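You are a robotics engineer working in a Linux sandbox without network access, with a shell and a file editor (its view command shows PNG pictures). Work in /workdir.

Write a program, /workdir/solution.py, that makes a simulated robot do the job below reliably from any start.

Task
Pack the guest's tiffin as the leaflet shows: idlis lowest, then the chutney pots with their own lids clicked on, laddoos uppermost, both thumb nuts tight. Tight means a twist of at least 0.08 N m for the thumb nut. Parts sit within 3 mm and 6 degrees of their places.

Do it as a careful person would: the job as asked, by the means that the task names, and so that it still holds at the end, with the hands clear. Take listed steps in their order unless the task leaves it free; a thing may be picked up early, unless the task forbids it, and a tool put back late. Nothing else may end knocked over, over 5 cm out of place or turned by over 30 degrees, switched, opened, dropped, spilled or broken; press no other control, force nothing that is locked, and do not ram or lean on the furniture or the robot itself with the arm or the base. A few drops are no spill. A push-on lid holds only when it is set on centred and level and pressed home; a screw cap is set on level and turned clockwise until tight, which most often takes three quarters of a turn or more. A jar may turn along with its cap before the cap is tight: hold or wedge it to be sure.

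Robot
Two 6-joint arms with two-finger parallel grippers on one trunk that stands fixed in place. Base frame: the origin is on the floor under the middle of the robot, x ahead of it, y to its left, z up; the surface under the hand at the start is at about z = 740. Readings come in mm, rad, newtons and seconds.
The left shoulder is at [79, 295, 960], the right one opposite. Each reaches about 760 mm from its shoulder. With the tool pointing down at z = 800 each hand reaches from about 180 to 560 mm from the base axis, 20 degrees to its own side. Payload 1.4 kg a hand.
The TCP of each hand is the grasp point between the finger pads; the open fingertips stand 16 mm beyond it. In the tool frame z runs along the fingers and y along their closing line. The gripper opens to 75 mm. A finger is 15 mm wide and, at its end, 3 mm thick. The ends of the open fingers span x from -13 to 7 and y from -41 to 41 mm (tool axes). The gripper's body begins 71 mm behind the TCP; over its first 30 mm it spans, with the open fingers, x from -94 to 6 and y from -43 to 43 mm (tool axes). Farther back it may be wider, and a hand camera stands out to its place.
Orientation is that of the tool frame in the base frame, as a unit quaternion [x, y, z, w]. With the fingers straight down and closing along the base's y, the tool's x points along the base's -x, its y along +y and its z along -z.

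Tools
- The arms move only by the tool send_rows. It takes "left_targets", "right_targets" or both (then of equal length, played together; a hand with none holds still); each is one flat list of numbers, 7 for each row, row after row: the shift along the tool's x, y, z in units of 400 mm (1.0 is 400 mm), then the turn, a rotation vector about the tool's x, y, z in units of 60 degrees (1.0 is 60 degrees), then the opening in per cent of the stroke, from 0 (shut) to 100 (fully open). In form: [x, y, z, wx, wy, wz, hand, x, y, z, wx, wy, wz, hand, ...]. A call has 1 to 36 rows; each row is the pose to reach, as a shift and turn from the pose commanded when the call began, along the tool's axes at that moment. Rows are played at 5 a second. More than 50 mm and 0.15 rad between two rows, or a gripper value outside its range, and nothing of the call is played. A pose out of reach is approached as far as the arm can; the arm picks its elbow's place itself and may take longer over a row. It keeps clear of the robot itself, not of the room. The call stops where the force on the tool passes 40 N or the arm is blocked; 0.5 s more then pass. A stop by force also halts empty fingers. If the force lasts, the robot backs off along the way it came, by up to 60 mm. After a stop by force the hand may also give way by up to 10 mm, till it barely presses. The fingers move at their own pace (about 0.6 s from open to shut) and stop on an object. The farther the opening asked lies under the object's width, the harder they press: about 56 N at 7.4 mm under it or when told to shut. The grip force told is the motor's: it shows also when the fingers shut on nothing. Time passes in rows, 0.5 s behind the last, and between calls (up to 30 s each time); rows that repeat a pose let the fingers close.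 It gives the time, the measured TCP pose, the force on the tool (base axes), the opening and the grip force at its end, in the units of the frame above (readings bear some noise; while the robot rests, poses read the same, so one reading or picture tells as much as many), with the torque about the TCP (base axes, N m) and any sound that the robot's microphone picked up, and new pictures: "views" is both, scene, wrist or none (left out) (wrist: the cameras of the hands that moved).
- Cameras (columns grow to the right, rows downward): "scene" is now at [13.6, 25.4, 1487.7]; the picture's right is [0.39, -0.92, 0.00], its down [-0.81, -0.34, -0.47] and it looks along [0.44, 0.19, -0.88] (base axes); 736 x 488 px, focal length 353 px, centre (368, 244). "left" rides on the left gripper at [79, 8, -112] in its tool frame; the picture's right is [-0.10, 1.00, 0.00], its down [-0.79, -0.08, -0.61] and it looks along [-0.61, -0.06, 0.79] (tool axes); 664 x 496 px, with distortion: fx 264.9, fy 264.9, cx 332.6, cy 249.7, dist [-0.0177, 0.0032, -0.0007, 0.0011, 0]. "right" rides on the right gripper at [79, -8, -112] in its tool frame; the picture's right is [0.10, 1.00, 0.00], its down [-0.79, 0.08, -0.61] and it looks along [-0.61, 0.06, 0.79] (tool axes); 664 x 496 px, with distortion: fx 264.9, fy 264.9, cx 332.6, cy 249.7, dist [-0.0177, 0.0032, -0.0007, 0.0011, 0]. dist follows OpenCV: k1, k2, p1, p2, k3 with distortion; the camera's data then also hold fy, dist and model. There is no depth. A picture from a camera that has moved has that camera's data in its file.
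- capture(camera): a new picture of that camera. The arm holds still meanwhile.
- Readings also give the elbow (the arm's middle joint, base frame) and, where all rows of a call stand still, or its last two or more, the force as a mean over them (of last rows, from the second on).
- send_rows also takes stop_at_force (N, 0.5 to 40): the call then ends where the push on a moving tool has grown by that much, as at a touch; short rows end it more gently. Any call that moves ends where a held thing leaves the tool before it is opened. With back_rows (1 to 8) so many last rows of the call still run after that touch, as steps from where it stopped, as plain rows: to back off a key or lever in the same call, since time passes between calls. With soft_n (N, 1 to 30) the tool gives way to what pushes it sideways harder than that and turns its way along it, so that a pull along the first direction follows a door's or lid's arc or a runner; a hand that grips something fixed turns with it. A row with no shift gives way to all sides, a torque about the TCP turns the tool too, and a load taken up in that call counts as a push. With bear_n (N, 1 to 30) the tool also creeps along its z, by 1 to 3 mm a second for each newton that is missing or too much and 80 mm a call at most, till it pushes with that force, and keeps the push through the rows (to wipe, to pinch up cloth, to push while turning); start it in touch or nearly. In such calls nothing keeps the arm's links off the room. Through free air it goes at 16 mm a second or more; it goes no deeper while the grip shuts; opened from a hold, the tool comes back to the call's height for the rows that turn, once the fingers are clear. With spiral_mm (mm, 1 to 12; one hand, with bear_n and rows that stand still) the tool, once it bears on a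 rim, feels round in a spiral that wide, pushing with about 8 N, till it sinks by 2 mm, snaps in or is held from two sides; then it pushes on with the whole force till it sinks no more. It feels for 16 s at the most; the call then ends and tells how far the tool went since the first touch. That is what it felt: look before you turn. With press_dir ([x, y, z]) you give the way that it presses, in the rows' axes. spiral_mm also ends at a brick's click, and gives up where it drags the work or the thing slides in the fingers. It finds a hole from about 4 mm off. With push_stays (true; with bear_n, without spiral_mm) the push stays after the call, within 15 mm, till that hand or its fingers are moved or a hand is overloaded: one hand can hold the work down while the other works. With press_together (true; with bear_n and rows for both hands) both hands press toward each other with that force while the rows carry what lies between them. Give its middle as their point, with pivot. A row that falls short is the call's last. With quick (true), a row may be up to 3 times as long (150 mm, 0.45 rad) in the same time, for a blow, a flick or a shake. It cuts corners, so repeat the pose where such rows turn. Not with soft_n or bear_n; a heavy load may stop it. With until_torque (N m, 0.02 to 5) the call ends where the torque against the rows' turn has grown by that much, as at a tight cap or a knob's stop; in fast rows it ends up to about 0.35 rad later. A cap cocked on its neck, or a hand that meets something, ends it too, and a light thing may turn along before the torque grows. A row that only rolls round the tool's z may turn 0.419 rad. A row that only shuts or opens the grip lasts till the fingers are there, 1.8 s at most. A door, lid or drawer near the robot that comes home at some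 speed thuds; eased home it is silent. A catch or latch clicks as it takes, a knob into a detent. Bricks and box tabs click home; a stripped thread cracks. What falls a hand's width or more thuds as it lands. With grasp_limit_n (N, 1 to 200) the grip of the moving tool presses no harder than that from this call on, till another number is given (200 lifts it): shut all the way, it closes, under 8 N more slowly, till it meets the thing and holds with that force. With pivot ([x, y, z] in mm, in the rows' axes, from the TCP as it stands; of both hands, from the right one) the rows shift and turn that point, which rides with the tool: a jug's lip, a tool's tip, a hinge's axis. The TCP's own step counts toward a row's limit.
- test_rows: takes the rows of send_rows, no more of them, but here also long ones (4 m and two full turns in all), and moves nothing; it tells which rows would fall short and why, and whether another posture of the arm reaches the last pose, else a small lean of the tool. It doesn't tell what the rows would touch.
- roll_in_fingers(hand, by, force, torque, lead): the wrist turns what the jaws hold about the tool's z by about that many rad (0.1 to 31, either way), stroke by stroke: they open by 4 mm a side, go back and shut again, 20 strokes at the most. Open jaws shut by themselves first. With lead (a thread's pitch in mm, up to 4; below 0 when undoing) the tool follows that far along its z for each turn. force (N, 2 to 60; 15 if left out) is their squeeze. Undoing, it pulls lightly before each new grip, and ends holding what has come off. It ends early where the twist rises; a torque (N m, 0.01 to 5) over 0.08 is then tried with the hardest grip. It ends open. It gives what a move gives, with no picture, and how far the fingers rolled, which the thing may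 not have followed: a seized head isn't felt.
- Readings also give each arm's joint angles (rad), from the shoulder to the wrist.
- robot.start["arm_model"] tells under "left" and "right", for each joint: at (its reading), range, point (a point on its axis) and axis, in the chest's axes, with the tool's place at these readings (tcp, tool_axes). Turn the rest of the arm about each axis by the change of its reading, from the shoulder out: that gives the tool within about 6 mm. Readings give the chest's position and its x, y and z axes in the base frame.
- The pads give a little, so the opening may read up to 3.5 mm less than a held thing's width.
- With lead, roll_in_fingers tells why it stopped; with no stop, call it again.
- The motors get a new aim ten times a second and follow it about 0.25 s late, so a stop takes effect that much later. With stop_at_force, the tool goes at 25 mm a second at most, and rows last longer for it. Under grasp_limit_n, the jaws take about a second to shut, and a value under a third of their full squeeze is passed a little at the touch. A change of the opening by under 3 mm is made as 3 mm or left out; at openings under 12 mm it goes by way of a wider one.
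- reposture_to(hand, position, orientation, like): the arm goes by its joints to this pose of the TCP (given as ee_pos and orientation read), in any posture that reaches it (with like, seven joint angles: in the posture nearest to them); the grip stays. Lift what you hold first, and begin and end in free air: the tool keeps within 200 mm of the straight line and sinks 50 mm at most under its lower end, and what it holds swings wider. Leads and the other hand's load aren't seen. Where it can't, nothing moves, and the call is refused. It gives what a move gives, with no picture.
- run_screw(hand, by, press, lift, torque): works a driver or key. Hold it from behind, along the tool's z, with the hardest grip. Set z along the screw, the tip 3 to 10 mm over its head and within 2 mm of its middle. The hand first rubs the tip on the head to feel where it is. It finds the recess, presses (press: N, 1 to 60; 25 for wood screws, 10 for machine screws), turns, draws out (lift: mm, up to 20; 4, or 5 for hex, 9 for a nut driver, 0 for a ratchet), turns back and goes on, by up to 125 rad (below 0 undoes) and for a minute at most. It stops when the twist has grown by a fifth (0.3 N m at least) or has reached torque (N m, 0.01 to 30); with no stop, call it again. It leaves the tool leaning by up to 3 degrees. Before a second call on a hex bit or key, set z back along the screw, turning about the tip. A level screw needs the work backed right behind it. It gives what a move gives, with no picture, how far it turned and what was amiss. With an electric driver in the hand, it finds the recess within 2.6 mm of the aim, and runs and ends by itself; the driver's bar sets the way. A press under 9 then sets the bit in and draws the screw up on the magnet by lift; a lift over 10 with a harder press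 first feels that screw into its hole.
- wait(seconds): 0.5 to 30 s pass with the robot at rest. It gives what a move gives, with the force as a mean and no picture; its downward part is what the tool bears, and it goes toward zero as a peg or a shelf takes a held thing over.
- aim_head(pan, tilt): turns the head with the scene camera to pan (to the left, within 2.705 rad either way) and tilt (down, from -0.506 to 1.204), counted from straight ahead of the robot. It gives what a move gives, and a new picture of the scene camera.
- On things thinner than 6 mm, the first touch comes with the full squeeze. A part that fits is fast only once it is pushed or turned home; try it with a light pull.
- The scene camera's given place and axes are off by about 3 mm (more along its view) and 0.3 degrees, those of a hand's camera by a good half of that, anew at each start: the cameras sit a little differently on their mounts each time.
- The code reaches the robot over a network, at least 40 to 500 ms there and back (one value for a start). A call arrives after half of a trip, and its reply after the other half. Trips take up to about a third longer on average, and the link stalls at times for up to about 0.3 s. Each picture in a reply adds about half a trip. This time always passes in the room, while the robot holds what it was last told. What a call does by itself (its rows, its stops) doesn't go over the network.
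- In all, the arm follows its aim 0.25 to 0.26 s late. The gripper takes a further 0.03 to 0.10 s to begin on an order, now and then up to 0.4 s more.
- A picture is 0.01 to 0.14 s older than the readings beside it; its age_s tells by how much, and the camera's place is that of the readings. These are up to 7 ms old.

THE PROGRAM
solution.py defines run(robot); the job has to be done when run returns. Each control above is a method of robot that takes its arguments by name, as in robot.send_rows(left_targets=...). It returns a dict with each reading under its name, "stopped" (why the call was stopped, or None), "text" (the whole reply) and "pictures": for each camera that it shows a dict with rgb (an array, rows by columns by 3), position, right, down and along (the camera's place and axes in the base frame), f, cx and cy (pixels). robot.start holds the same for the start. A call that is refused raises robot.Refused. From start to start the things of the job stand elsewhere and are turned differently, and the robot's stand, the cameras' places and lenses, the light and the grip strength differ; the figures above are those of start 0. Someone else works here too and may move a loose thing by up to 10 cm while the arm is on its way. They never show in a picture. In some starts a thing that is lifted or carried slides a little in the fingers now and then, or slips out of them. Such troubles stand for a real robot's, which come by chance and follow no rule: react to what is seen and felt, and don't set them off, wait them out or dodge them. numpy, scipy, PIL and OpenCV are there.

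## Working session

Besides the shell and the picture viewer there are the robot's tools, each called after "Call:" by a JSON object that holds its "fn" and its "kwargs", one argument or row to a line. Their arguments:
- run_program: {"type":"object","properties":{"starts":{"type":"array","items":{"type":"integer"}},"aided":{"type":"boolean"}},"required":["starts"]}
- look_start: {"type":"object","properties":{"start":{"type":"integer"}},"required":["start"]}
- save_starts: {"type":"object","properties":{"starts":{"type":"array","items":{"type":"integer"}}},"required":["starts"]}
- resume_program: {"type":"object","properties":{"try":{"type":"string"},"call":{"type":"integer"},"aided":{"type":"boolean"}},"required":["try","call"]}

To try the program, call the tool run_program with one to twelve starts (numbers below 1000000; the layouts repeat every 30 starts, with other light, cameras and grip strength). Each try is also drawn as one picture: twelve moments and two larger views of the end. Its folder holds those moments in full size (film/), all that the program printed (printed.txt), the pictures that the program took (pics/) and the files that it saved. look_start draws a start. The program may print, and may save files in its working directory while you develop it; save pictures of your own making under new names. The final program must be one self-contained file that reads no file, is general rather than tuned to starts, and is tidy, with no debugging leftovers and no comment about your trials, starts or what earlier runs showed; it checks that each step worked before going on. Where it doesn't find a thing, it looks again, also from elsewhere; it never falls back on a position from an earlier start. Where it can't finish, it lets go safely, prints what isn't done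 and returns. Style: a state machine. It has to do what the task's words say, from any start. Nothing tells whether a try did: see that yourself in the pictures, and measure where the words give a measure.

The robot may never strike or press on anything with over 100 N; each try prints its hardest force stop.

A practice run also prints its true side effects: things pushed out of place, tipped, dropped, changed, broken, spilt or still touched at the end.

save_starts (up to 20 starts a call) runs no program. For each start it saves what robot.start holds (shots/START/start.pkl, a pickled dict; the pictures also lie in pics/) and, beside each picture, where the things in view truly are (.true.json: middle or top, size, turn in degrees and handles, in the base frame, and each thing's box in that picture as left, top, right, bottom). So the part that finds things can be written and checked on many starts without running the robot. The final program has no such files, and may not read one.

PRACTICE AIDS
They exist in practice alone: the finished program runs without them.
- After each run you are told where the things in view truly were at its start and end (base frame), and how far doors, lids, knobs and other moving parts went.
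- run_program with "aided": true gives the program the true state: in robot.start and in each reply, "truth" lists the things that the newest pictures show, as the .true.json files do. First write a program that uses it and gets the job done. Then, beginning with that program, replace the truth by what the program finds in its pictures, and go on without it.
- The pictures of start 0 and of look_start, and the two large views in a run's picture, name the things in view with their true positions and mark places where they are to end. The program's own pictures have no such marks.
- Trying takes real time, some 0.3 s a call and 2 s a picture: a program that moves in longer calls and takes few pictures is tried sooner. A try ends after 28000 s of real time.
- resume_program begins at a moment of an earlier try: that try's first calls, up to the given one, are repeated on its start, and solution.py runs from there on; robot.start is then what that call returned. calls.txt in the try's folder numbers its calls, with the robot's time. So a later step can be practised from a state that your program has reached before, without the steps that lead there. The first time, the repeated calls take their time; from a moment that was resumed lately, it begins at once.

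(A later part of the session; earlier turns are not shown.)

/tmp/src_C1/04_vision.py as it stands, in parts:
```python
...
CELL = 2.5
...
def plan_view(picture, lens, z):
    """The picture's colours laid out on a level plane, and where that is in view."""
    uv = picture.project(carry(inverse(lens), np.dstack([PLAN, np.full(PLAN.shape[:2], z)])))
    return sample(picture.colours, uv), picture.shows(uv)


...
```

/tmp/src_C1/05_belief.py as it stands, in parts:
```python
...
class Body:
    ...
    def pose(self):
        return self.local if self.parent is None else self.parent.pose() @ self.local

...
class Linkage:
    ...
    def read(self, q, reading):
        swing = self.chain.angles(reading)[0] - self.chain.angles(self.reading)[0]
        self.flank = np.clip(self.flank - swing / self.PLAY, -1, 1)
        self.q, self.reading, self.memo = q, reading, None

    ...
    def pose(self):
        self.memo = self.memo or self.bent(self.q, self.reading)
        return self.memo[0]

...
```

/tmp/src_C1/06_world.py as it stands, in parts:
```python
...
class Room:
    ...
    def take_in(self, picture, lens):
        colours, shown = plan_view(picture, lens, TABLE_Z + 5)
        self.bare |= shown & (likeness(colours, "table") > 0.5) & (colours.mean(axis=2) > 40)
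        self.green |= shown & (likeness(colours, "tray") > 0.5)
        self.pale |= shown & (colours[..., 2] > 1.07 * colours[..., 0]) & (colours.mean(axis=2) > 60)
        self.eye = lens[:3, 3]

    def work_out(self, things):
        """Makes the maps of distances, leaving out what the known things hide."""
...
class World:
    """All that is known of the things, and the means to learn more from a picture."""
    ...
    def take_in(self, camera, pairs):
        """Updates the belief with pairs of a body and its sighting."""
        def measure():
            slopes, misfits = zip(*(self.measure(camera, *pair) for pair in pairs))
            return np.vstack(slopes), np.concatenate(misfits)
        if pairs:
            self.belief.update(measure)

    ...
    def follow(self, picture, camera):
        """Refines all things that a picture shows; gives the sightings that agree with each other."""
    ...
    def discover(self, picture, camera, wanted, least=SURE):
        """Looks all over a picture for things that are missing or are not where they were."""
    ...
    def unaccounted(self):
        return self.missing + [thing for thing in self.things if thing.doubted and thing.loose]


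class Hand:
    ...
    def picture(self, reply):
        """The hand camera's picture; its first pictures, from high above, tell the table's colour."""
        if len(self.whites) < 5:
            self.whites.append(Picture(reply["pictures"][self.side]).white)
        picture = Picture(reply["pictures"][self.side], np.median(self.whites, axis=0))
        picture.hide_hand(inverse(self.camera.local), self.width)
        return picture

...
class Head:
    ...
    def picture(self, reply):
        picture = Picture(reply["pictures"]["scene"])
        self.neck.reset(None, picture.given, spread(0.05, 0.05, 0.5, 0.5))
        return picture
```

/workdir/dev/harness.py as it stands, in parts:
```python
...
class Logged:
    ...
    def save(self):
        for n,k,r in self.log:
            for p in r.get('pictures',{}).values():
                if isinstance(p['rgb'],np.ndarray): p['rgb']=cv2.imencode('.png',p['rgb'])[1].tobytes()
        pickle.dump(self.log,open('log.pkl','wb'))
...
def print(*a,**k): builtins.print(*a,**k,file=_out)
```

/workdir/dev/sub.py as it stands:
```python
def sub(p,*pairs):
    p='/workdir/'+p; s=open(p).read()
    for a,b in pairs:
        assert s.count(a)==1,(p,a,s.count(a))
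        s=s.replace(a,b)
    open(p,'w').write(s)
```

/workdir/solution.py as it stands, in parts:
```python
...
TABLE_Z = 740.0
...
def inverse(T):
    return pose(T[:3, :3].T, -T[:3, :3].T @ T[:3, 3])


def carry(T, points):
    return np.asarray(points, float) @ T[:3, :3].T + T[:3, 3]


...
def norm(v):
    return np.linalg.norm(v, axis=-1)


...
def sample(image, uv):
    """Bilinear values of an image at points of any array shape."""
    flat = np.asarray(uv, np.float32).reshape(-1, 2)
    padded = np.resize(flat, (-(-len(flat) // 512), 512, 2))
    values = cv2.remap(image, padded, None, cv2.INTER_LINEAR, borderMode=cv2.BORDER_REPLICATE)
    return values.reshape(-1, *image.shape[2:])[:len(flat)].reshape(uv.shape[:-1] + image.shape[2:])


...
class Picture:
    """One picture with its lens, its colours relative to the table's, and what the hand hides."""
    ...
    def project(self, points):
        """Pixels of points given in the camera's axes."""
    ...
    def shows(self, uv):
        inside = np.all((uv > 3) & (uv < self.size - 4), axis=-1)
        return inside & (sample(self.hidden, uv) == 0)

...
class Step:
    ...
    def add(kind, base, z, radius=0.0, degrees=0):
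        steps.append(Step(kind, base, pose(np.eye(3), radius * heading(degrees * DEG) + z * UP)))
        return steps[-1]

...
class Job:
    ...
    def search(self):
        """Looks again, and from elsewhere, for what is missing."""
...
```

View /workdir/runs/035_start207/pics/004_scene.png

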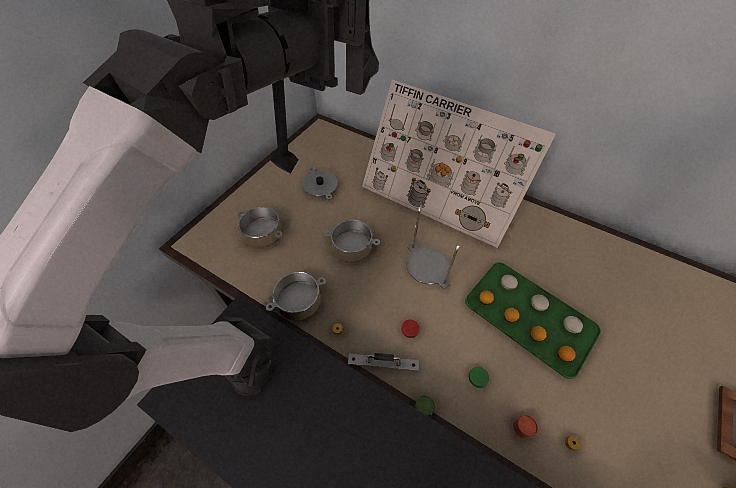

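View /workdir/runs/035_start207/pics/005_scene.png

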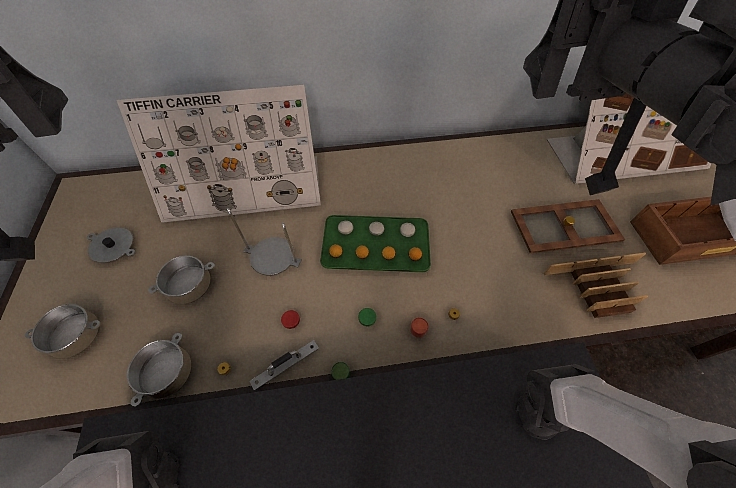

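```bash
cd /workdir; cat src/10_job.py; cat runs/035_start207/pics/004_scene.json; cat runs/035_start207/calls.txt | tr '\n' ';'
```

```text
# ------------------------------------------------------------------ the job

PATIENCE = 8        # setbacks that one step may take, and as many detours
DETOUR_COST = 6.0   # of setting a thing down on the way to take it better


@dataclass(eq=False)
class Step:
    """One picture of the leaflet: a part goes to `place`, in the axes of the part that `base` brought."""
    kind: Kind
    base: "Step" = None
    place: np.ndarray = None
    thing: Thing = None
    done: bool = False
    setbacks: int = 0
    detours: int = 0
    retakes: int = 0

    @property
    def inside(self):
        return self.base is not None and self.base.kind is TIN

    def target(self):
        return self.place if self.base is None else self.base.thing.pose() @ self.place

    def offset(self):
        return (self.thing.local - self.place)[:3, 3]

    def astray(self):
        """Whether the part lies off its place, by a measure that grows milder each time it is taken up again."""
        off = self.offset()
        if self.kind in (HANDLE, NUT):      # these are either on the rods, or far off
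            marks = marks_of(self.kind)
            return off[2] > 4 or norm(carry(self.thing.local, marks) - carry(self.place, marks)).max() > 8
        allowed = (2.3 if self.inside else 2.8) + 0.3 * self.retakes
        return max(norm(off[:2]), abs(off[2])) > allowed or (self.kind.skin is None and tilt_of(self.thing.local) > 3 * DEG)


def leaflet():
    steps = [frame := Step(FRAME)]

    def add(kind, base, z, radius=0.0, degrees=0):
        steps.append(Step(kind, base, pose(np.eye(3), radius * heading(degrees * DEG) + z * UP)))
        return steps[-1]

    tin = add(TIN, frame, TIN_SEAT)
    for degrees in (210, 330, 90):
        add(IDLI, tin, TIN_FLOOR, IDLI_RING, degrees)
    tin = add(TIN, frame, TIN_SEAT + TIN_PITCH)
    pots = [add(kind, tin, TIN_FLOOR, POT_RING, degrees) for kind, degrees in zip(POTS, (90, 270))]
    for kind, pot in zip(CAPS, pots):
        add(kind, pot, CAP_SEAT)
    tin = add(TIN, frame, TIN_SEAT + 2 * TIN_PITCH)
    for degrees in (45, 135, 225, 315):
        add(LADDOO, tin, TIN_FLOOR, LADDOO_RING, degrees)
    add(LID, frame, TIN_SEAT + 3 * TIN_PITCH)
    add(HANDLE, frame, NUT_SEAT - STRIP_TOP)
    for degrees in (0, 180):
        add(NUT, frame, ROD_TOP - NUT_SINKS, ROD_X, degrees)
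    return steps


@dataclass
class Move:
    """Bringing one thing to a step's place, or else to a spot on the table."""
    arm: Worker
    thing: Thing
    grasp: np.ndarray
    spot: np.ndarray = None


HEAD_VIEWS = ((0.55, 0.95), (-0.15, 1.0))
# x, y, yaw and pitch (degrees) from which each hand looks over its side of the table.
OVERVIEWS = {"left": ((400, 330, 0, 12), (380, 420, 25, 16), (330, 300, 75, 8), (330, 250, -80, 8), (400, 60, -35, 24)),
             "right": ((400, -200, 10, 12), (340, -260, -70, 8), (330, -200, 95, 8), (400, -20, 35, 24), (300, -80, 20, 0))}


class Job:
    """The state machine.  Each state is a method that does its work and returns the next state.

    survey -> choose -> fetch -> put_in -> check -> choose ... -> tighten -> finish
    choose may also lead to search, drag, examine or turn_over, or by fetch to set_aside; a setback leads to recover.
    """

    def __init__(self, robot):
        self.robot, self.world = robot, World()
        self.arms = [Worker(robot, self.world, side) for side in SIDES]
        self.head = Head(self.world)
        self.steps = leaflet()
        first, second = self.steps[-2:]
        self.loose_nuts = [first, second, first]    # the first is tried once more when both bear
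        self.arm = self.move = None

    @property
    def step(self):
        return next((step for step in self.steps if not step.done), next(iter(self.loose_nuts), None))

    def run(self):
        state = self.survey
        while state is not None:
            state = self.attempt(state)

    def attempt(self, state):
        try:
            return state()
        except Exception as setback:
            print("Setback:", setback)
            step = self.step or self.steps[-1]
            step.setbacks += 1
            return self.recover if step.setbacks < PATIENCE + 3 else self.finish

    def use(self, arm):
        """Gets the other hand out of the way."""
        for self.arm in self.arms:
            if self.arm is not arm:
                self.arm.park()
        self.arm = arm
        return arm

    def look_from_head(self, least=SURE):
        self.use(None)
        for pan, tilt in HEAD_VIEWS:
            picture = self.head.picture(self.robot.aim_head(pan=pan, tilt=tilt))
            self.world.follow(picture, self.head.camera)
            self.world.discover(picture, self.head.camera, self.world.unaccounted(), least)
            yield picture

    def look_from_hand(self, arm, least=SURE, aside=0.0):
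        for x, y, yaw, pitch in OVERVIEWS[arm.side]:
            view = pose(tool_axes(yaw * DEG, pitch * DEG), [x, y, 960] + aside * heading(np.pi + 2.4 * self.step.setbacks))
            if Clutter(self.world).gap_at(view, arm.shape()) > 10 and (not aside or np.isfinite(strain(arm, view[None, None]))):
                self.use(arm).go(view)
                yield arm.look(least)

    def supply(self):
        """The things that could serve the present step."""
        if self.step.thing in self.world.things:
            return [self.step.thing]
        used = [step.thing for step in self.steps if step.done]
        spare = [thing for thing in self.world.of_kind(self.step.kind) if thing not in used]
        return [thing for thing in spare if not thing.loose] or [thing for thing in spare if not thing.doubted]

    def ready(self):
        """Whether it is known where the frame and a part for the present step are."""
        return self.supply() and self.steps[0].thing not in self.world.unaccounted()

    def plan(self, things, place, spot=None):
        """Picks the best hand, thing and grasp for filling a place, if there is any; gives each hand's plan."""
        plans = sorted((Transfer(arm, self.world, things, place) for arm in self.arms),
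                       key=lambda plan: plan.cost + 0.5 * plan.hand.parked)
        self.move = plans[0].thing and Move(plans[0].hand, plans[0].thing, plans[0].grasp, spot)
        return plans

    def put_aside(self, things, *reaches):
        """Plans to bring one of these things to a free spot in reach of a group of hands; the first groups are better."""
        self.step.detours += 1
        thing, awkward = things[0], []
        for hands in reaches:
            for spot in plan_aside(self.world, hands, thing, self.steps[0].place):
                cost = self.plan(things, spot, spot)[0].cost
                if cost < 15:
                    return self.fetch
                awkward += [(cost, self.move)] * bool(self.move)
        cost, tool, spot, arm = min(((*plan_drag(arm, self.world, thing), arm) for arm in self.arms), key=lambda plan: plan[0])
        if tool is None and awkward:
            self.move = min(awkward, key=lambda plan: plan[0])[1]
            return self.fetch
        if tool is None:
            thing.failed_grasps.clear()
            if thing.loose and thing.kind is not FRAME:
                self.world.lose(thing)
            raise Setback("neither hand can take the %s" % thing.kind.name)
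        self.move = Move(arm, thing, tool, spot)
        return self.drag

    # -------------------------------------------------------------- states

    def survey(self):
        """Finds the parts and the room, and calibrates both hands against them."""
        for arm in self.arms:
            arm.find_fingers(Picture(self.robot.start["pictures"][arm.side]))
        for picture in self.look_from_head():
            self.world.room.take_in(picture, self.head.camera.pose())
        self.world.room.work_out(self.world.things)
        for arm in self.arms[::-1]:
            list(self.look_from_hand(arm))
        self.world.room.work_out(self.world.things)
        return self.search if self.world.unaccounted() else self.choose

    def search(self):
        """Looks again, and from elsewhere, for what is missing."""
        for least, aside in ((SURE, 0), (SURE, 50), (TRUSTED, 0)):
            views = [self.look_from_head(least), *(self.look_from_hand(arm, least, aside) for arm in self.arms)]
            for _ in itertools.chain(*views):
                if not self.world.unaccounted():
                    return self.choose
            for thing in self.world.of_kind(self.step.kind):
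                if thing.doubted and thing.loose and not self.ready():
                    self.world.lose(thing)
        if self.ready():
            return self.choose
        self.step.setbacks += 2
        raise Setback("the %s is nowhere to be seen" % self.step.kind.name)

    def choose(self):
        """Plans the next move."""
        step, self.move = self.step, None
        if step is None or max(step.setbacks, step.detours) >= PATIENCE:
            return self.finish
        if step.done:
            return self.tighten
        if not self.ready():
            return self.search
        if any(thing.awry for thing in self.supply()):
            return self.examine if any(thing.fallen for thing in self.supply()) else self.turn_over
        if step.kind is FRAME:
            step.thing = self.supply()[0]
            step.place, in_the_way = plan_stand(self.world, self.arms, step.thing)
            if not in_the_way and step.detours < PATIENCE - 3:
                in_the_way = hemmed_in(self.world, self.arms, step.place)
            if in_the_way:
                return self.put_aside(in_the_way[:1], self.arms, self.arms[:1], self.arms[1:])
            if np.allclose(step.place[:3, 3], step.thing.pose()[:3, 3]):
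                step.thing.align_with(step.place)
                step.done = True
                return self.choose
        plans = self.plan(self.supply(), step.target())
        if self.move and (plans[0].cost < DETOUR_COST or step.detours > 1 or not self.move.thing.loose):
            return self.fetch
        handiest = min(plans, key=Transfer.ideal_cost)
        if self.move and plans[0].cost < handiest.ideal_cost() + DETOUR_COST:
            return self.fetch
        return self.put_aside(self.supply(), [handiest.hand], self.arms)

    def drag(self):
        move = self.move
        self.use(move.arm).drag(move.thing, move.grasp, move.spot[:3, 3] - move.thing.pose()[:3, 3])
        return self.choose

    def examine(self):
        """Looks how a fallen nut has come to rest."""
        nut = next(thing for thing in self.supply() if thing.fallen)
        arm = self.use(min(self.arms, key=lambda arm: norm(arm.chain.base[:2] - nut.pose()[:2, 3])))
        arm.inspect(nut)
        if nut.fallen:
            arm.inspect(nut, arm.pose())
        nut.fallen = False
        return self.choose

    def turn_over(self):
        """Gives a quarter turn to a nut that is upside down or stands on its rim."""
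        nut = next(thing for thing in self.supply() if thing.awry)
        cost, grasp, tool, arm = min(((*plan_tumble(arm, self.world, nut, self.steps[0].place), arm) for arm in self.arms),
                                     key=lambda plan: plan[0])
        if cost > 20:
            return self.put_aside([nut], self.arms, self.arms[:1], self.arms[1:])
        self.step.detours += 1
        self.move = Move(arm, nut, grasp, tool)
        self.fetch()
        arm.tumble(tool)
        return self.choose

    def fetch(self):
        move = self.move
        move.thing.failed_grasps.append((move.arm, move.thing.pose() @ move.grasp))
        self.use(move.arm).pick(move.thing, move.grasp)
        move.thing.failed_grasps.clear()
        return self.put_in if move.spot is None else self.set_aside

    def set_aside(self):
        self.arm.set_down(None, lambda: self.move.spot)
        self.arm.look()
        return self.choose

    def put_in(self):
        step, arm = self.step, self.arm
        base = step.base and step.base.thing
        if step.kind in HOLES_AT:
            arm.thread(base, step.target)
        elif step.kind in CAPS:
            arm.snap_on(base, step.target)
            step.done, step.base.done = True, False     # the pot is looked at anew, as pressing may have shifted it
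        elif step.kind is NUT:
            arm.start_nut(base, step.target)
        else:
            arm.set_down(base, step.target)
        step.thing = self.move.thing
        return self.check

    def check(self):
        """Looks whether the part rests at its place, and those beside it still at theirs; any other is taken up again."""
        step, arm = self.step, self.arm
        seen = step.thing in arm.look()
        arm.rise()
        mates = [other for other in self.steps if other.done and other.inside and other.base is step.base]
        for mate in mates:
            mate.thing.put_on(mate.base.thing)
        seen |= arm.inspect(step.thing)
        if not seen and step.thing.exposed > 0.5 and step.kind not in (FRAME, HANDLE):
            self.world.lose(step.thing)
            raise Setback("the %s is not where it was put" % step.kind.name)
        if step.kind.skin is None:
            step.thing.align_with(step.place)
        step.done = True
        judged = mates + [step] * (seen and step.base is not None)
        if any(other.astray() for other in judged):
            arm.inspect(step.thing, arm.pose())
        for other in judged:
            if other.astray():
                print("Setback: the %s does not sit right" % other.kind.name)
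                other.done, other.retakes, other.setbacks = False, other.retakes + 1, other.setbacks + 1
        if placed := ["%s (%.1f mm off)" % (other.thing.kind.name, norm(other.offset())) for other in judged if other.done]:
            print("In place:", ", ".join(placed))
        if step.done and step.base is not None and not step.inside:
            step.thing.seat(step.place)
        return self.choose

    def tighten(self):
        step = self.step
        seat = step.target()[:3, 3] + (NUT_SEAT - step.place[2, 3]) * UP
        stroke, arm = max(((plan_stroke(arm, Clutter(self.world, [step.thing]), seat), arm) for arm in self.arms),
                          key=lambda plan: len(plan[0]))
        if len(stroke) < 3:
            raise Setback("neither hand has room to turn the nut")
        if not self.use(arm).screw(step.thing, stroke):
            step.done, step.thing.upright = False, bool(step.thing.upright)
            raise Setback("the nut does not take on its thread")
        self.loose_nuts.remove(step)
        print("Tight: thumb nut, after %.1f turns" % step.thing.turns)
        return self.choose

    def recover(self):
        """Gets the hand free, and finds out how things stand."""
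        arm = self.arm
        if arm is None:
            return self.choose
        if arm.load is not None and arm.grips(arm.load.kind):
            arm.rise()
            arm.watch(3.0)
            spots = plan_aside(self.world, [arm], arm.load, self.steps[0].place)
            self.move = Move(arm, arm.load, None, spots[self.step.setbacks % len(spots)])
            return self.set_aside
        if arm.load is not None:
            self.world.lose(arm.load)
            arm.load = None
        arm.set_fingers(arm.width + 5 if arm.opening < arm.width - 1 else arm.opening)
        arm.rise()
        arm.look()
        if self.step.inside and self.step.thing in self.world.things and not self.step.thing.loose:
            self.step.thing.jolt(0.6)
            return self.check
        if self.move and self.move.thing in self.world.things:
            arm.inspect(self.move.thing)
        for tin in [step.thing for step in self.steps if step.kind is TIN and step.done][-1:]:
            if self.world.missing:
                arm.inspect(tin)
        return self.search if self.world.unaccounted() else self.choose

    def finish(self):
        """Lets go of everything, clears the hands away and tells what is not done."""
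        for arm in self.arms:
            try:
                if arm.load is not None and arm.grips(arm.load.kind):
                    arm.lower_and_open()
                arm.park()
            except Exception as setback:
                print("Setback:", setback)
        for step in self.steps:
            if not step.done:
                print("Not done: putting in the", step.kind.name)
        for _ in set(self.loose_nuts):
            print("Not done: tightening a thumb nut")


def run(robot):
    Job(robot).run()
{"position": [16.0, 37.8, 1496.3], "right": [0.5212, -0.8534, 0.0], "down": [-0.6946, -0.4242, -0.581], "along": [0.4959, 0.3029, -0.8139], "f": 353.8, "cx": 368.0, "cy": 244.0, "age_s": 0.124}1 4.5 s send_rows;2 8.9 s send_rows;3 10.2 s aim_head;4 14.4 s aim_head;5 20.2 s send_rows;6 21.1 s send_rows;7 27.6 s send_rows;8 28.5 s send_rows;9 37.1 s send_rows;10 38.0 s send_rows;11 43.1 s send_rows;12 44.0 s send_rows;13 47.3 s send_rows;14 48.2 s send_rows;15 53.5 s send_rows;16 57.5 s send_rows;17 58.4 s send_rows;18 61.2 s send_rows;19 62.2 s send_rows;20 65.9 s send_rows;21 66.8 s send_rows;22 74.4 s send_rows;23 75.3 s send_rows;24 79.0 s send_rows;25 79.9 s send_rows;26 83.0 s send_rows;27 85.2 s send_rows;28 86.1 s send_rows;29 90.6 s send_rows;30 92.3 s aim_head;31 94.6 s aim_head;32 99.2 s send_rows;33 100.2 s send_rows;34 103.0 s send_rows;35 105.2 s send_rows;36 106.1 s send_rows;37 110.5 s send_rows;38 112.1 s aim_head;39 114.3 s aim_head;40 118.8 s send_rows;41 119.7 s send_rows;42 122.6 s send_rows;43 124.7 s send_rows;44 125.6 s send_rows;45 130.1 s send_rows;46 131.8 s aim_head;47 134.3 s aim_head;48 138.9 s send_rows;49 139.8 s send_rows;50 142.6 s send_rows;51 143.5 s send_rows;52 147.2 s send_rows;53 148.1 s send_rows;54 155.6 s send_rows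;55 156.5 s send_rows;56 159.8 s send_rows;57 161.9 s send_rows;58 162.8 s send_rows;59 166.0 s send_rows;60 167.7 s send_rows;61 168.6 s send_rows;62 173.1 s send_rows;63 174.0 s send_rows;64 180.2 s send_rows;65 181.8 s aim_head;66 184.2 s aim_head;67 188.8 s send_rows;68 189.7 s send_rows;69 193.1 s send_rows;70 195.3 s send_rows;71 196.2 s send_rows;72 200.8 s send_rows;73 202.5 s aim_head;74 204.8 s aim_head;75 209.4 s send_rows;76 210.3 s send_rows;77 213.1 s send_rows;78 214.0 s send_rows;79 217.1 s send_rows;80 219.2 s send_rows;81 220.1 s send_rows;82 224.6 s send_rows;83 226.3 s aim_head;84 228.7 s aim_head;85 233.3 s send_rows;86 234.2 s send_rows;87 237.0 s send_rows;88 237.9 s send_rows;89 241.7 s send_rows;90 242.7 s send_rows;91 246.1 s send_rows;92 248.2 s send_rows;93 249.1 s send_rows;94 252.6 s send_rows;95 254.3 s send_rows;96 255.2 s send_rows;97 259.1 s send_rows;98 260.0 s send_rows;99 263.2 s send_rows;100 264.1 s send_rows;101 267.6 s send_rows;102 268.5 s send_rows;103 274.1 s send_rows;
```

```bash
cd /workdir; export OMP_NUM_THREADS=1; cat > dev/room1.py <<'EOF'
import sys, json, glob, os
import numpy as np, cv2
from PIL import Image
sys.path.insert(0,'/workdir')
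import importlib
S = importlib.import_module(os.environ.get('MOD','solution'))
def load(p):
    d = json.load(open(p[:-4]+'.json')); d['rgb']=np.array(Image.open(p).convert('RGB')); return d
def room_of(run, verbose=True):
    ps = sorted(glob.glob(run+'/pics/*_scene.png'))[1:3]
    w = S.World(); head = S.Head(w)
    for p in ps:
        pic = head.picture({'pictures':{'scene':load(p)}})
        w.follow(pic, head.camera)
        w.discover(pic, head.camera, w.unaccounted())
        w.room.take_in(pic, head.camera.pose())
        if verbose: print(p, pic.white, len(w.things), [t.kind.name for t in w.missing])
    w.room.work_out(w.things)
    return w, pic
def draw(w):
    r = w.room
    a = np.dstack([r.pale, r.green, r.bare]).astype(np.uint8)*255
    b = np.dstack([r.tall<0, r.tray<0, r.low<0]).astype(np.uint8)*255
    return np.vstack([a[::-1,::-1], b[::-1,::-1]])
if __name__=='__main__':
    w,pic = room_of(sys.argv[1])
    print('front', w.room.front)
    for t in w.things: print(t.kind.name, t.pose()[:3,3].round())
    col,sh = S.plan_view(pic, pic.given, S.TABLE_Z+5)
    Image.fromarray(np.vstack([np.clip(col*sh[...,None]*1.3,0,255).astype(np.uint8)[::-1,::-1], draw(w)])).save('/tmp/room.png')
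EOF
python dev/room1.py runs/035_start207
```

```text
runs/035_start207/pics/004_scene.png [1.1993754 1.0591912 0.9766764] 4 ['frame', 'tin', 'tin', 'tin', 'lid', 'handle', 'idli', 'idli', 'idli', 'thumb nut', 'thumb nut', 'green pot', 'red pot', 'green pot lid', 'red pot lid']
runs/035_start207/pics/005_scene.png [1.1824378 1.0435951 0.9626931] 4 ['frame', 'tin', 'tin', 'tin', 'lid', 'handle', 'idli', 'idli', 'idli', 'thumb nut', 'thumb nut', 'green pot', 'red pot', 'green pot lid', 'red pot lid']
front 440.0
laddoo [480.  -3. 744.]
laddoo [467. -66. 744.]
laddoo [ 456. -129.  744.]
laddoo [ 443. -193.  744.]/workdir/solution.py:1002: RuntimeWarning: overflow encountered in multiply
  return np.clip(CELL * (outside - inside), -200, 200)
```

View /tmp/room.png

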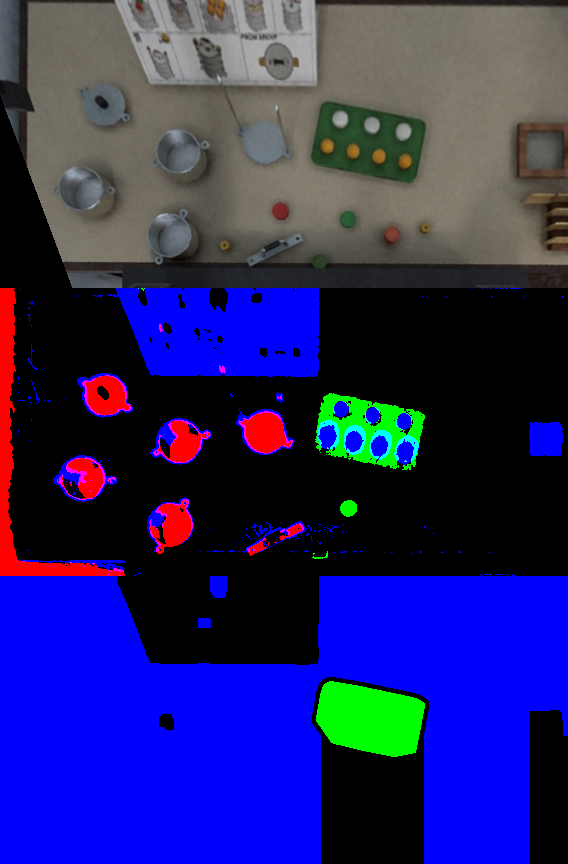

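```bash
cd /workdir; export OMP_NUM_THREADS=1; ls runs | tr '\n' ' '; cat > dev/wb.py <<'EOF'
import sys, json, glob, os, re
import numpy as np, cv2
from PIL import Image
sys.path.insert(0,'/workdir')
import solution as S
from solution import *
def load(p):
    d = json.load(open(p[:-4]+'.json')); d['rgb']=np.array(Image.open(p).convert('RGB')); return d
def samples(self):
    x, y = np.meshgrid(np.arange(300, 700, 8.0), np.arange(-450, 550, 8.0))
    uv = self.project(carry(inverse(self.given), np.c_[x.ravel(), y.ravel(), np.full(x.size, TABLE_Z)]))
    seen = sample(cv2.GaussianBlur(self.rgb, (0, 0), 1.5), uv[self.shows(uv)])
    return seen[(seen.mean(axis=1) > 45) & (seen.max(axis=1) < 250)]
def new(self):
    seen = samples(self)
    hues = seen / seen.mean(axis=1, keepdims=True)
    some = hues[::1+len(hues)//400]
    dens = np.sum(norm(some[:,None]-some)<0.04,axis=1)
    hue = some[np.argmax(dens)]
    far = norm(some-hue)>0.08
    second = dens[far].max()/len(some) if far.any() else 0
    for _ in range(3):
        near = norm(hues-hue)<0.04
        hue, light = np.median(hues[near], axis=0), np.median(seen[near].mean(axis=1))
    return hue, light, near.mean(), second, len(hues)
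if __name__=='__main__':
    rows=[]
    dirs = sorted(glob.glob('shots/*'))+sorted(glob.glob('runs/*'))
    seen=set()
    for d in dirs:
        m = re.search(r'(\d+)$', d); st=int(m.group(1))
        for cam,n in (('scene',3),('left',6),('right',6)):
            ps = sorted(glob.glob(d+'/pics/*_%s.png'%cam))[:n]
            if (st,cam,len(ps)) in seen: continue
            seen.add((st,cam,len(ps)))
            for i,p in enumerate(ps):
                if not os.path.exists(p[:-4]+'.json'): continue
                pic = Picture(load(p))
                try: h,l,sh,sec,n_ = new(pic)
                except Exception as e:
                    print(p,e); continue
                old=pic.white/pic.white.mean()
                rows.append((p,st,cam,i,*h,l,sh,sec,n_,norm(h-old)))
    import pickle; pickle.dump(rows,open('/tmp/wb.pkl','wb'))
    print(len(rows))
    for r in rows:
        if r[-1]>0.01 or r[8]<0.45: print(r[0],r[3],np.round(r[4:],2))
EOF
time python dev/wb.py 2>&1 | tail -70
```

```text
003_start9 004_start0 005_start2 006_start0 006_start13 006_start3 007_start0 008_start0 009_start0 009_start14 009_start2 009_start21 009_start28 009_start7 010_start0 010_start2 011_start2 012_start28 013_start28 014_start20 015_start0 015_start21 016_start0 016_start2 016_start21 016_start7 017_start0 018_start21 019_start2 020_start2 021_start0 021_start20 021_start21 021_start7 022_start7 023_start0 024_start1 024_start10 024_start14 024_start19 024_start22 024_start23 024_start26 024_start29 025_start0 025_start19 025_start20 025_start22 025_start7 026_start30 026_start31 026_start33 026_start37 026_start40 026_start44 026_start49 026_start50 026_start52 026_start53 026_start56 026_start59 027_start11 027_start12 027_start13 027_start2 027_start4 027_start5 027_start6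 027_start8 027_start9 028_start15 028_start16 028_start17 028_start18 028_start21 028_start24 028_start25 028_start27 028_start28 029_start62 029_start64 029_start65 029_start69 029_start73 029_start76 029_start77 029_start78 029_start84 029_start85 029_start87 029_start88 030_start100 030_start101 030_start102 030_start104 030_start105 030_start109 030_start90 030_start91 030_start93 030_start96 030_start97 030_start98 031_start120 031_start122 031_start125 031_start135 031_start144 031_start147 032_start155 032_start170 032_start171 032_start172 032_start173 032_start174 033_start170 034_start170 035_start206 035_start207 035_start208 035_start209 035_start210 035_start211 Traceback (most recent call last):
  File "/workdir/dev/wb.py", line 38, in <module>
    pic = Picture(load(p))
  File "/workdir/solution.py", line 438, in __init__
    self.white = self.table_colour() if white is None else white
                 ~~~~~~~~~~~~~~~~~^^
  File "/workdir/solution.py", line 475, in table_colour
    seen = sample(cv2.GaussianBlur(self.rgb, (0, 0), 1.5), uv[self.shows(uv)])
  File "/workdir/solution.py", line 418, in sample
    values = cv2.remap(image, padded, None, cv2.INTER_LINEAR, borderMode=cv2.BORDER_REPLICATE)
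cv2.error: OpenCV(4.12.0) /io/opencv/modules/imgproc/src/imgwarp.cpp:1703: error: (-215:Assertion failed) !_map1.empty() in function 'remap'

real	0m6.627s
user	0m6.368s
sys	0m0.179s
```

```bash
cd /workdir; export OMP_NUM_THREADS=1; python - <<'EOF'
import re
s=open('dev/wb.py').read()
s=s.replace("""                pic = Picture(load(p))
                try: h,l,sh,sec,n_ = new(pic)""","""                try:
                    pic = Picture(load(p)); h,l,sh,sec,n_ = new(pic)""").replace("print(p,e); continue","print(p,str(e)[:30]); continue")
open('dev/wb.py','w').write(s)
EOF
time python dev/wb.py > /tmp/wb.txt 2>&1; wc -l /tmp/wb.txt; head -120 /tmp/wb.txt
```

```text
20 /tmp/wb.txt
runs/005_start2/pics/002_left.png OpenCV(4.12.0) /io/opencv/modu
runs/005_start2/pics/003_left.png OpenCV(4.12.0) /io/opencv/modu
runs/007_start0/pics/045_right.png OpenCV(4.12.0) /io/opencv/modu
runs/008_start0/pics/036_left.png OpenCV(4.12.0) /io/opencv/modu
runs/008_start0/pics/037_left.png OpenCV(4.12.0) /io/opencv/modu
1336
runs/008_start0/pics/040_left.png 3 [9.000e-01 1.030e+00 1.060e+00 6.958e+01 5.300e-01 2.300e-01 3.340e+02
 1.000e-02]
runs/009_start28/pics/039_right.png 3 [9.9000e-01 1.0500e+00 9.7000e-01 1.2237e+02 4.4000e-01 3.4000e-01
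 4.0360e+03 0.0000e+00]
runs/029_start69/pics/005_scene.png 2 [1.110e+00 1.030e+00 8.600e-01 9.052e+01 7.700e-01 1.000e-01 5.777e+03
 1.200e-01]
runs/029_start85/pics/014_right.png 3 [1.0100e+00 1.0300e+00 9.6000e-01 1.2953e+02 4.0000e-01 3.4000e-01
 3.9720e+03 0.0000e+00]
runs/035_start207/pics/000_scene.png 0 [1.180e+00 1.000e+00 8.200e-01 9.244e+01 7.900e-01 8.000e-02 4.995e+03
 1.100e-01]
runs/035_start207/pics/004_scene.png 1 [1.180e+00 1.000e+00 8.200e-01 9.388e+01 7.900e-01 9.000e-02 5.760e+03
 1.100e-01]
runs/035_start207/pics/005_scene.png 2 [1.180e+00 1.000e+00 8.200e-01 9.175e+01 7.900e-01 8.000e-02 5.776e+03
 1.100e-01]
real	1m5.245s
user	1m3.065s
sys	0m1.020s
```

```bash
cd /workdir; export OMP_NUM_THREADS=1; python - <<'EOF'
import pickle, numpy as np
rows=pickle.load(open('/tmp/wb.pkl','rb'))
import collections
for cam in ('scene','left','right'):
    per=collections.defaultdict(list)
    for r in rows:
        if r[2]==cam and (r[0].startswith('shots') or int(r[0][5:8])>=24): per[r[1]].append(r[4:])
    A=np.array([np.median(v,axis=0) for v in per.values()])
    print(cam,len(A),'mean',A.mean(0).round(2),'sd',A.std(0).round(3),'\n min',A.min(0).round(2),'\n max',A.max(0).round(2))
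    print('  lowest share',sorted((round(x[4],2),round(x[5],2),int(x[6]),k) for k,v in per.items() for x in v)[:8])
    print('  spread within a start', sorted((round(float(np.linalg.norm(np.array(v)[:,:3]-np.median(v,axis=0)[:3],axis=1).max()),3),k) for k,v in per.items())[-5:])
    print('  dimmest',sorted((round(np.median(v,axis=0)[3]),k) for k,v in per.items())[:5],'brightest',sorted((round(np.median(v,axis=0)[3]),k) for k,v in per.items())[-5:])
    print('  reddest',sorted((round(np.median(v,axis=0)[0]-np.median(v,axis=0)[2],2),k) for k,v in per.items())[-6:],'bluest',sorted((round(np.median(v,axis=0)[0]-np.median(v,axis=0)[2],2),k) for k,v in per.items())[:4])
EOF
grep -n "table_colour\|\.white\b\|whites" src/*.py
```

```text
scene 84 mean [1.0300e+00 1.0300e+00 9.4000e-01 1.0141e+02 7.1000e-01 1.0000e-01
 5.8264e+03 0.0000e+00] sd [3.40000e-02 9.00000e-03 3.20000e-02 1.20750e+01 4.70000e-02 2.60000e-02
 3.03818e+02 1.20000e-02] 
 min [9.500e-01 1.000e+00 8.200e-01 8.592e+01 5.400e-01 7.000e-02 5.001e+03
 0.000e+00] 
 max [1.1800e+00 1.0600e+00 1.0200e+00 1.3521e+02 8.0000e-01 2.2000e-01
 6.2500e+03 1.1000e-01]
  lowest share [(np.float64(0.52), np.float64(0.24), 5902, 208), (np.float64(0.54), np.float64(0.22), 5922, 28), (np.float64(0.54), np.float64(0.25), 4735, 15), (np.float64(0.54), np.float64(0.25), 4735, 15), (np.float64(0.55), np.float64(0.17), 5239, 21), (np.float64(0.56), np.float64(0.15), 6070, 52), (np.float64(0.57), np.float64(0.16), 4797, 171), (np.float64(0.57), np.float64(0.2), 5225, 105)]
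  spread within a start [(0.001, 211), (0.002, 52), (0.002, 93), (0.002, 171), (0.002, 172)]
  dimmest [(86, 8), (86, 125), (87, 1), (87, 22), (87, 40)] brightest [(125, 25), (125, 73), (128, 85), (134, 52), (135, 23)]
  reddest [(np.float64(0.19), 11), (np.float64(0.19), 93), (np.float64(0.19), 97), (np.float64(0.2), 40), (np.float64(0.25), 69), (np.float64(0.36), 207)] bluest [(np.float64(-0.08), 15), (np.float64(-0.04), 102), (np.float64(-0.03), 59), (np.float64(-0.02), 65)]
left 84 mean [1.0300e+00 1.0300e+00 9.4000e-01 9.9960e+01 6.8000e-01 1.4000e-01
 3.5607e+03 0.0000e+00] sd [2.70000e-02 9.00000e-03 2.70000e-02 1.21850e+01 4.30000e-02 3.00000e-02
 5.31228e+02 0.00000e+00] 
 min [9.700e-01 1.010e+00 8.800e-01 7.609e+01 5.800e-01 8.000e-02 2.897e+03
 0.000e+00] 
 max [1.1000e+00 1.0600e+00 9.9000e-01 1.4582e+02 7.8000e-01 2.3000e-01
 5.8840e+03 0.0000e+00]
  lowest share [(np.float64(0.49), np.float64(0.23), 2963, 18), (np.float64(0.54), np.float64(0.24), 2663, 78), (np.float64(0.54), np.float64(0.3), 2358, 98), (np.float64(0.54), np.float64(0.31), 2359, 8), (np.float64(0.55), np.float64(0.17), 5173, 64), (np.float64(0.55), np.float64(0.23), 2834, 49), (np.float64(0.56), np.float64(0.16), 3198, 98), (np.float64(0.56), np.float64(0.16), 3228, 73)]
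  spread within a start [(0.008, 209), (0.009, 9), (0.009, 73), (0.01, 22), (0.012, 44)]
  dimmest [(76, 29), (83, 125), (84, 0), (84, 17), (85, 206)] brightest [(120, 65), (124, 53), (130, 64), (131, 25), (146, 21)]
  reddest [(np.float64(0.18), 173), (np.float64(0.2), 19), (np.float64(0.2), 22), (np.float64(0.2), 40), (np.float64(0.21), 56), (np.float64(0.22), 26)] bluest [(np.float64(-0.01), 14), (np.float64(0.0), 31), (np.float64(0.0), 44), (np.float64(0.0), 52)]
right 84 mean [1.03000e+00 1.03000e+00 9.40000e-01 1.02190e+02 7.20000e-01 1.00000e-01
 3.48205e+03 0.00000e+00] sd [2.70000e-02 1.00000e-02 2.80000e-02 1.26560e+01 6.10000e-02 4.30000e-02
 3.83884e+02 0.00000e+00] 
 min [9.500e-01 1.010e+00 8.800e-01 5.745e+01 5.700e-01 4.000e-02 2.485e+03
 0.000e+00] 
 max [1.1100e+00 1.0500e+00 1.0100e+00 1.3083e+02 8.8000e-01 2.3000e-01
 4.9130e+03 0.0000e+00]
  lowest share [(np.float64(0.4), np.float64(0.34), 3972, 85), (np.float64(0.48), np.float64(0.27), 3811, 144), (np.float64(0.53), np.float64(0.18), 5358, 144), (np.float64(0.55), np.float64(0.16), 3281, 209), (np.float64(0.55), np.float64(0.18), 3006, 144), (np.float64(0.55), np.float64(0.22), 2780, 24), (np.float64(0.56), np.float64(0.19), 2007, 53), (np.float64(0.56), np.float64(0.2), 4224, 85)]
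  spread within a start [(0.007, 23), (0.007, 44), (0.007, 209), (0.008, 37), (0.008, 101)]
  dimmest [(57, 10), (79, 6), (79, 125), (83, 1), (84, 40)] brightest [(122, 59), (123, 104), (123, 144), (128, 85), (131, 7)]
  reddest [(np.float64(0.17), 105), (np.float64(0.19), 5), (np.float64(0.19), 56), (np.float64(0.2), 93), (np.float64(0.2), 172), (np.float64(0.24), 207)] bluest [(np.float64(-0.06), 10), (np.float64(-0.05), 102), (np.float64(-0.01), 65), (np.float64(-0.01), 100)]
src/04_vision.py:41:        self.white = self.table_colour() if white is None else white
src/04_vision.py:42:        self.colours = cv2.GaussianBlur(self.rgb, (0, 0), 0.7) / self.white.astype(np.float32)
src/04_vision.py:74:    def table_colour(self):
src/06_world.py:431:        self.width, self.whites = STROKE, []
src/06_world.py:451:        if len(self.whites) < 5:
src/06_world.py:452:            self.whites.append(Picture(reply["pictures"][self.side]).white)
src/06_world.py:453:        picture = Picture(reply["pictures"][self.side], np.median(self.whites, axis=0))
```

```bash
cd /workdir; export OMP_NUM_THREADS=1; cat > /tmp/e.py <<'EOF'
import sys; sys.path.insert(0,'dev')
from sub import sub
sub('src/04_vision.py',
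('''        seen = sample(cv2.GaussianBlur(self.rgb, (0, 0), 1.5), uv[self.shows(uv)])
        seen = seen[(seen.mean(axis=1) > 45) & (seen.max(axis=1) < 250)]
        hues = seen / seen.mean(axis=1, keepdims=True)
        hue, light = np.array([1.02, 1.03, 0.95]), 100.0
        for reach in (0.12, 0.08, 0.05, 0.04, 0.04):
            near = norm(hues - hue) < reach
            if near.sum() > 20:
                hue, light = np.median(hues[near], axis=0), np.median(seen[near].mean(axis=1))
        return hue * light / 100
''','''        seen = sample(cv2.GaussianBlur(self.rgb, (0, 0), 1.5), uv)
        seen = seen[self.shows(uv) & (seen.mean(axis=1) > 45) & (seen.max(axis=1) < 250)]
        if len(seen) < 20:
            return np.ones(3)
        hues = seen / seen.mean(axis=1, keepdims=True)
        some = hues[::1 + len(hues) // 400]
        hue = some[np.argmax(np.sum(norm(some[:, None] - some) < 0.04, axis=1))]
        for _ in range(3):
            near = norm(hues - hue) < 0.04
            hue = np.median(hues[near], axis=0)
        return hue * np.median(seen[near].mean(axis=1)) / 100
'''))
sub('src/06_world.py',
('''    return np.clip(CELL * (outside - inside), -200, 200)''','''    return CELL * np.clip(outside - inside, -200 / CELL, 200 / CELL)'''))
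EOF
python /tmp/e.py; cat src/*.py > solution.py; python dev/room1.py runs/035_start207
```

```text
runs/035_start207/pics/004_scene.png [1.110976  0.9349932 0.7703373] 19 []
runs/035_start207/pics/005_scene.png [1.0862643 0.913731  0.7524291] 19 []
front 200.0
tin [255. 374. 740.]
idli [ 527. -193.  744.]
idli [ 543. -114.  744.]
laddoo [ 449. -195.  744.]
laddoo [485.  -3. 744.]
laddoo [473. -67. 744.]
laddoo [ 462. -130.  744.]
thumb nut [243. 253. 740.]
thumb nut [ 290. -250.  740.]
green pot lid [311. -56. 740.]
red pot lid [331. 115. 740.]
tin [456. 354. 740.]
frame [506. 156. 740.]
red pot [ 267. -163.  740.]
handle [234. 129. 740.]
tin [366. 585. 740.]
idli [558. -35. 744.]
lid [595. 559. 740.]
green pot [198.  15. 740.]
```

View /tmp/room.png

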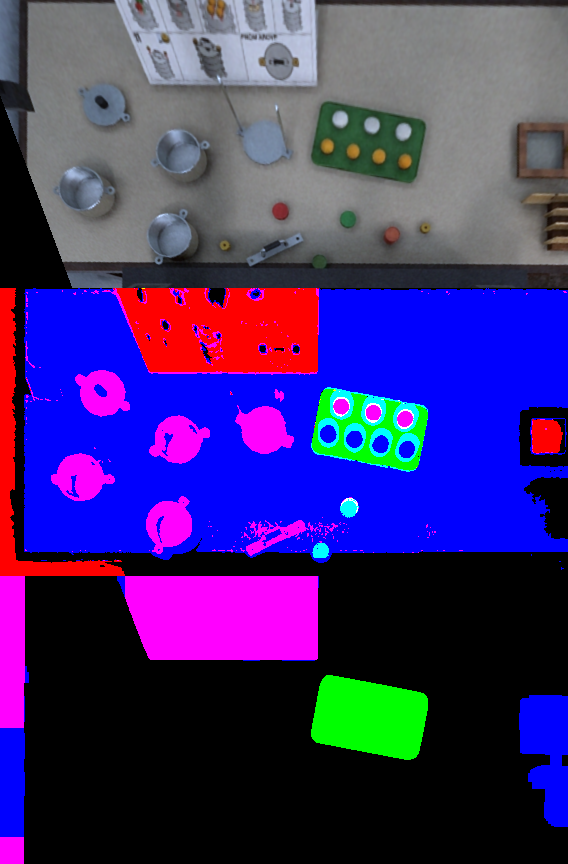

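Call:
{"fn": "save_starts", "kwargs": {
  "starts": [207,1001,1002,1003,1004,1005,1006,1007,1008,1009,1010,1011,1012,1013,1014,1015,1016,1017,1018,1019]
}}

```text
shots/207: start.pkl, pics/000_scene.true.json, pics/000_right.true.json, pics/000_left.true.json
shots/1001: start.pkl, pics/000_scene.true.json, pics/000_right.true.json, pics/000_left.true.json
shots/1002: start.pkl, pics/000_scene.true.json, pics/000_right.true.json, pics/000_left.true.json
shots/1003: start.pkl, pics/000_scene.true.json, pics/000_right.true.json, pics/000_left.true.json
shots/1004: start.pkl, pics/000_scene.true.json, pics/000_right.true.json, pics/000_left.true.json
shots/1005: start.pkl, pics/000_scene.true.json, pics/000_right.true.json, pics/000_left.true.json
shots/1006: start.pkl, pics/000_scene.true.json, pics/000_right.true.json, pics/000_left.true.json
shots/1007: start.pkl, pics/000_scene.true.json, pics/000_right.true.json, pics/000_left.true.json
shots/1008: start.pkl, pics/000_scene.true.json, pics/000_right.true.json, pics/000_left.true.json
shots/1009: start.pkl, pics/000_scene.true.json, pics/000_right.true.json, pics/000_left.true.json
shots/1010: start.pkl, pics/000_scene.true.json, pics/000_right.true.json, pics/000_left.true.json
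shots/1011: start.pkl, pics/000_scene.true.json, pics/000_right.true.json, pics/000_left.true.json
shots/1012: start.pkl, pics/000_scene.true.json, pics/000_right.true.json, pics/000_left.true.json
shots/1013: start.pkl, pics/000_scene.true.json, pics/000_right.true.json, pics/000_left.true.json
shots/1014: start.pkl, pics/000_scene.true.json, pics/000_right.true.json, pics/000_left.true.json
shots/1015: start.pkl, pics/000_scene.true.json, pics/000_right.true.json, pics/000_left.true.json
shots/1016: start.pkl, pics/000_scene.true.json, pics/000_right.true.json, pics/000_left.true.json
shots/1017: start.pkl, pics/000_scene.true.json, pics/000_right.true.json, pics/000_left.true.json
shots/1018: start.pkl, pics/000_scene.true.json, pics/000_right.true.json, pics/000_left.true.json
shots/1019: start.pkl, pics/000_scene.true.json, pics/000_right.true.json, pics/000_left.true.json
```

```bash
cd /workdir; ls shots/207 shots/207/pics; python -c "
import json; d=json.load(open('shots/207/pics/000_scene.true.json')); print(str(d)[:900])"
```

```text
shots/207:
pics
start.pkl

shots/207/pics:
000_left.json
000_left.png
000_left.true.json
000_right.json
000_right.png
000_right.true.json
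000_scene.json
000_scene.png
000_scene.true.json
{'time_s': 0.0, 'things': [{'name': 'tiffin frame', 'centre': [505.0, 156.0, 823.0], 'size': [150.0, 110.0, 166.0], 'yaw': 64.0, 'tilt': 0, 'foot_top_z': [740.0, 905.0], 'box': [347, 152, 397, 230]}, {'name': 'tiffin tin', 'centre': [255.0, 373.0, 763.0], 'size': [147.0, 105.0, 46.0], 'yaw': -27.0, 'tilt': 0, 'foot_top_z': [740.0, 786.0], 'box': [217, 245, 273, 294]}, {'name': 'tiffin tin', 'centre': [365.0, 583.0, 763.0], 'size': [147.0, 105.0, 46.0], 'yaw': -90.0, 'tilt': 0, 'foot_top_z': [740.0, 786.0], 'box': [161, 186, 216, 230]}, {'name': 'tiffin tin', 'centre': [455.0, 352.0, 763.0], 'size': [147.0, 105.0, 46.0], 'yaw': -70.0, 'tilt': 0, 'foot_top_z': [740.0, 786.0], 'box': [264, 182, 320, 224]}, {'name': 'tiffin lid', 'centre': [594.0, 557.0, 752.0], 'size': [147.0, 105.0, 25.0], 'yaw': -120.0, 'tilt': 0, 'foot_top_z': [740.0, 765.0], 'box': [225, 135, 252, 164]}, {'name': 'tiffi
```

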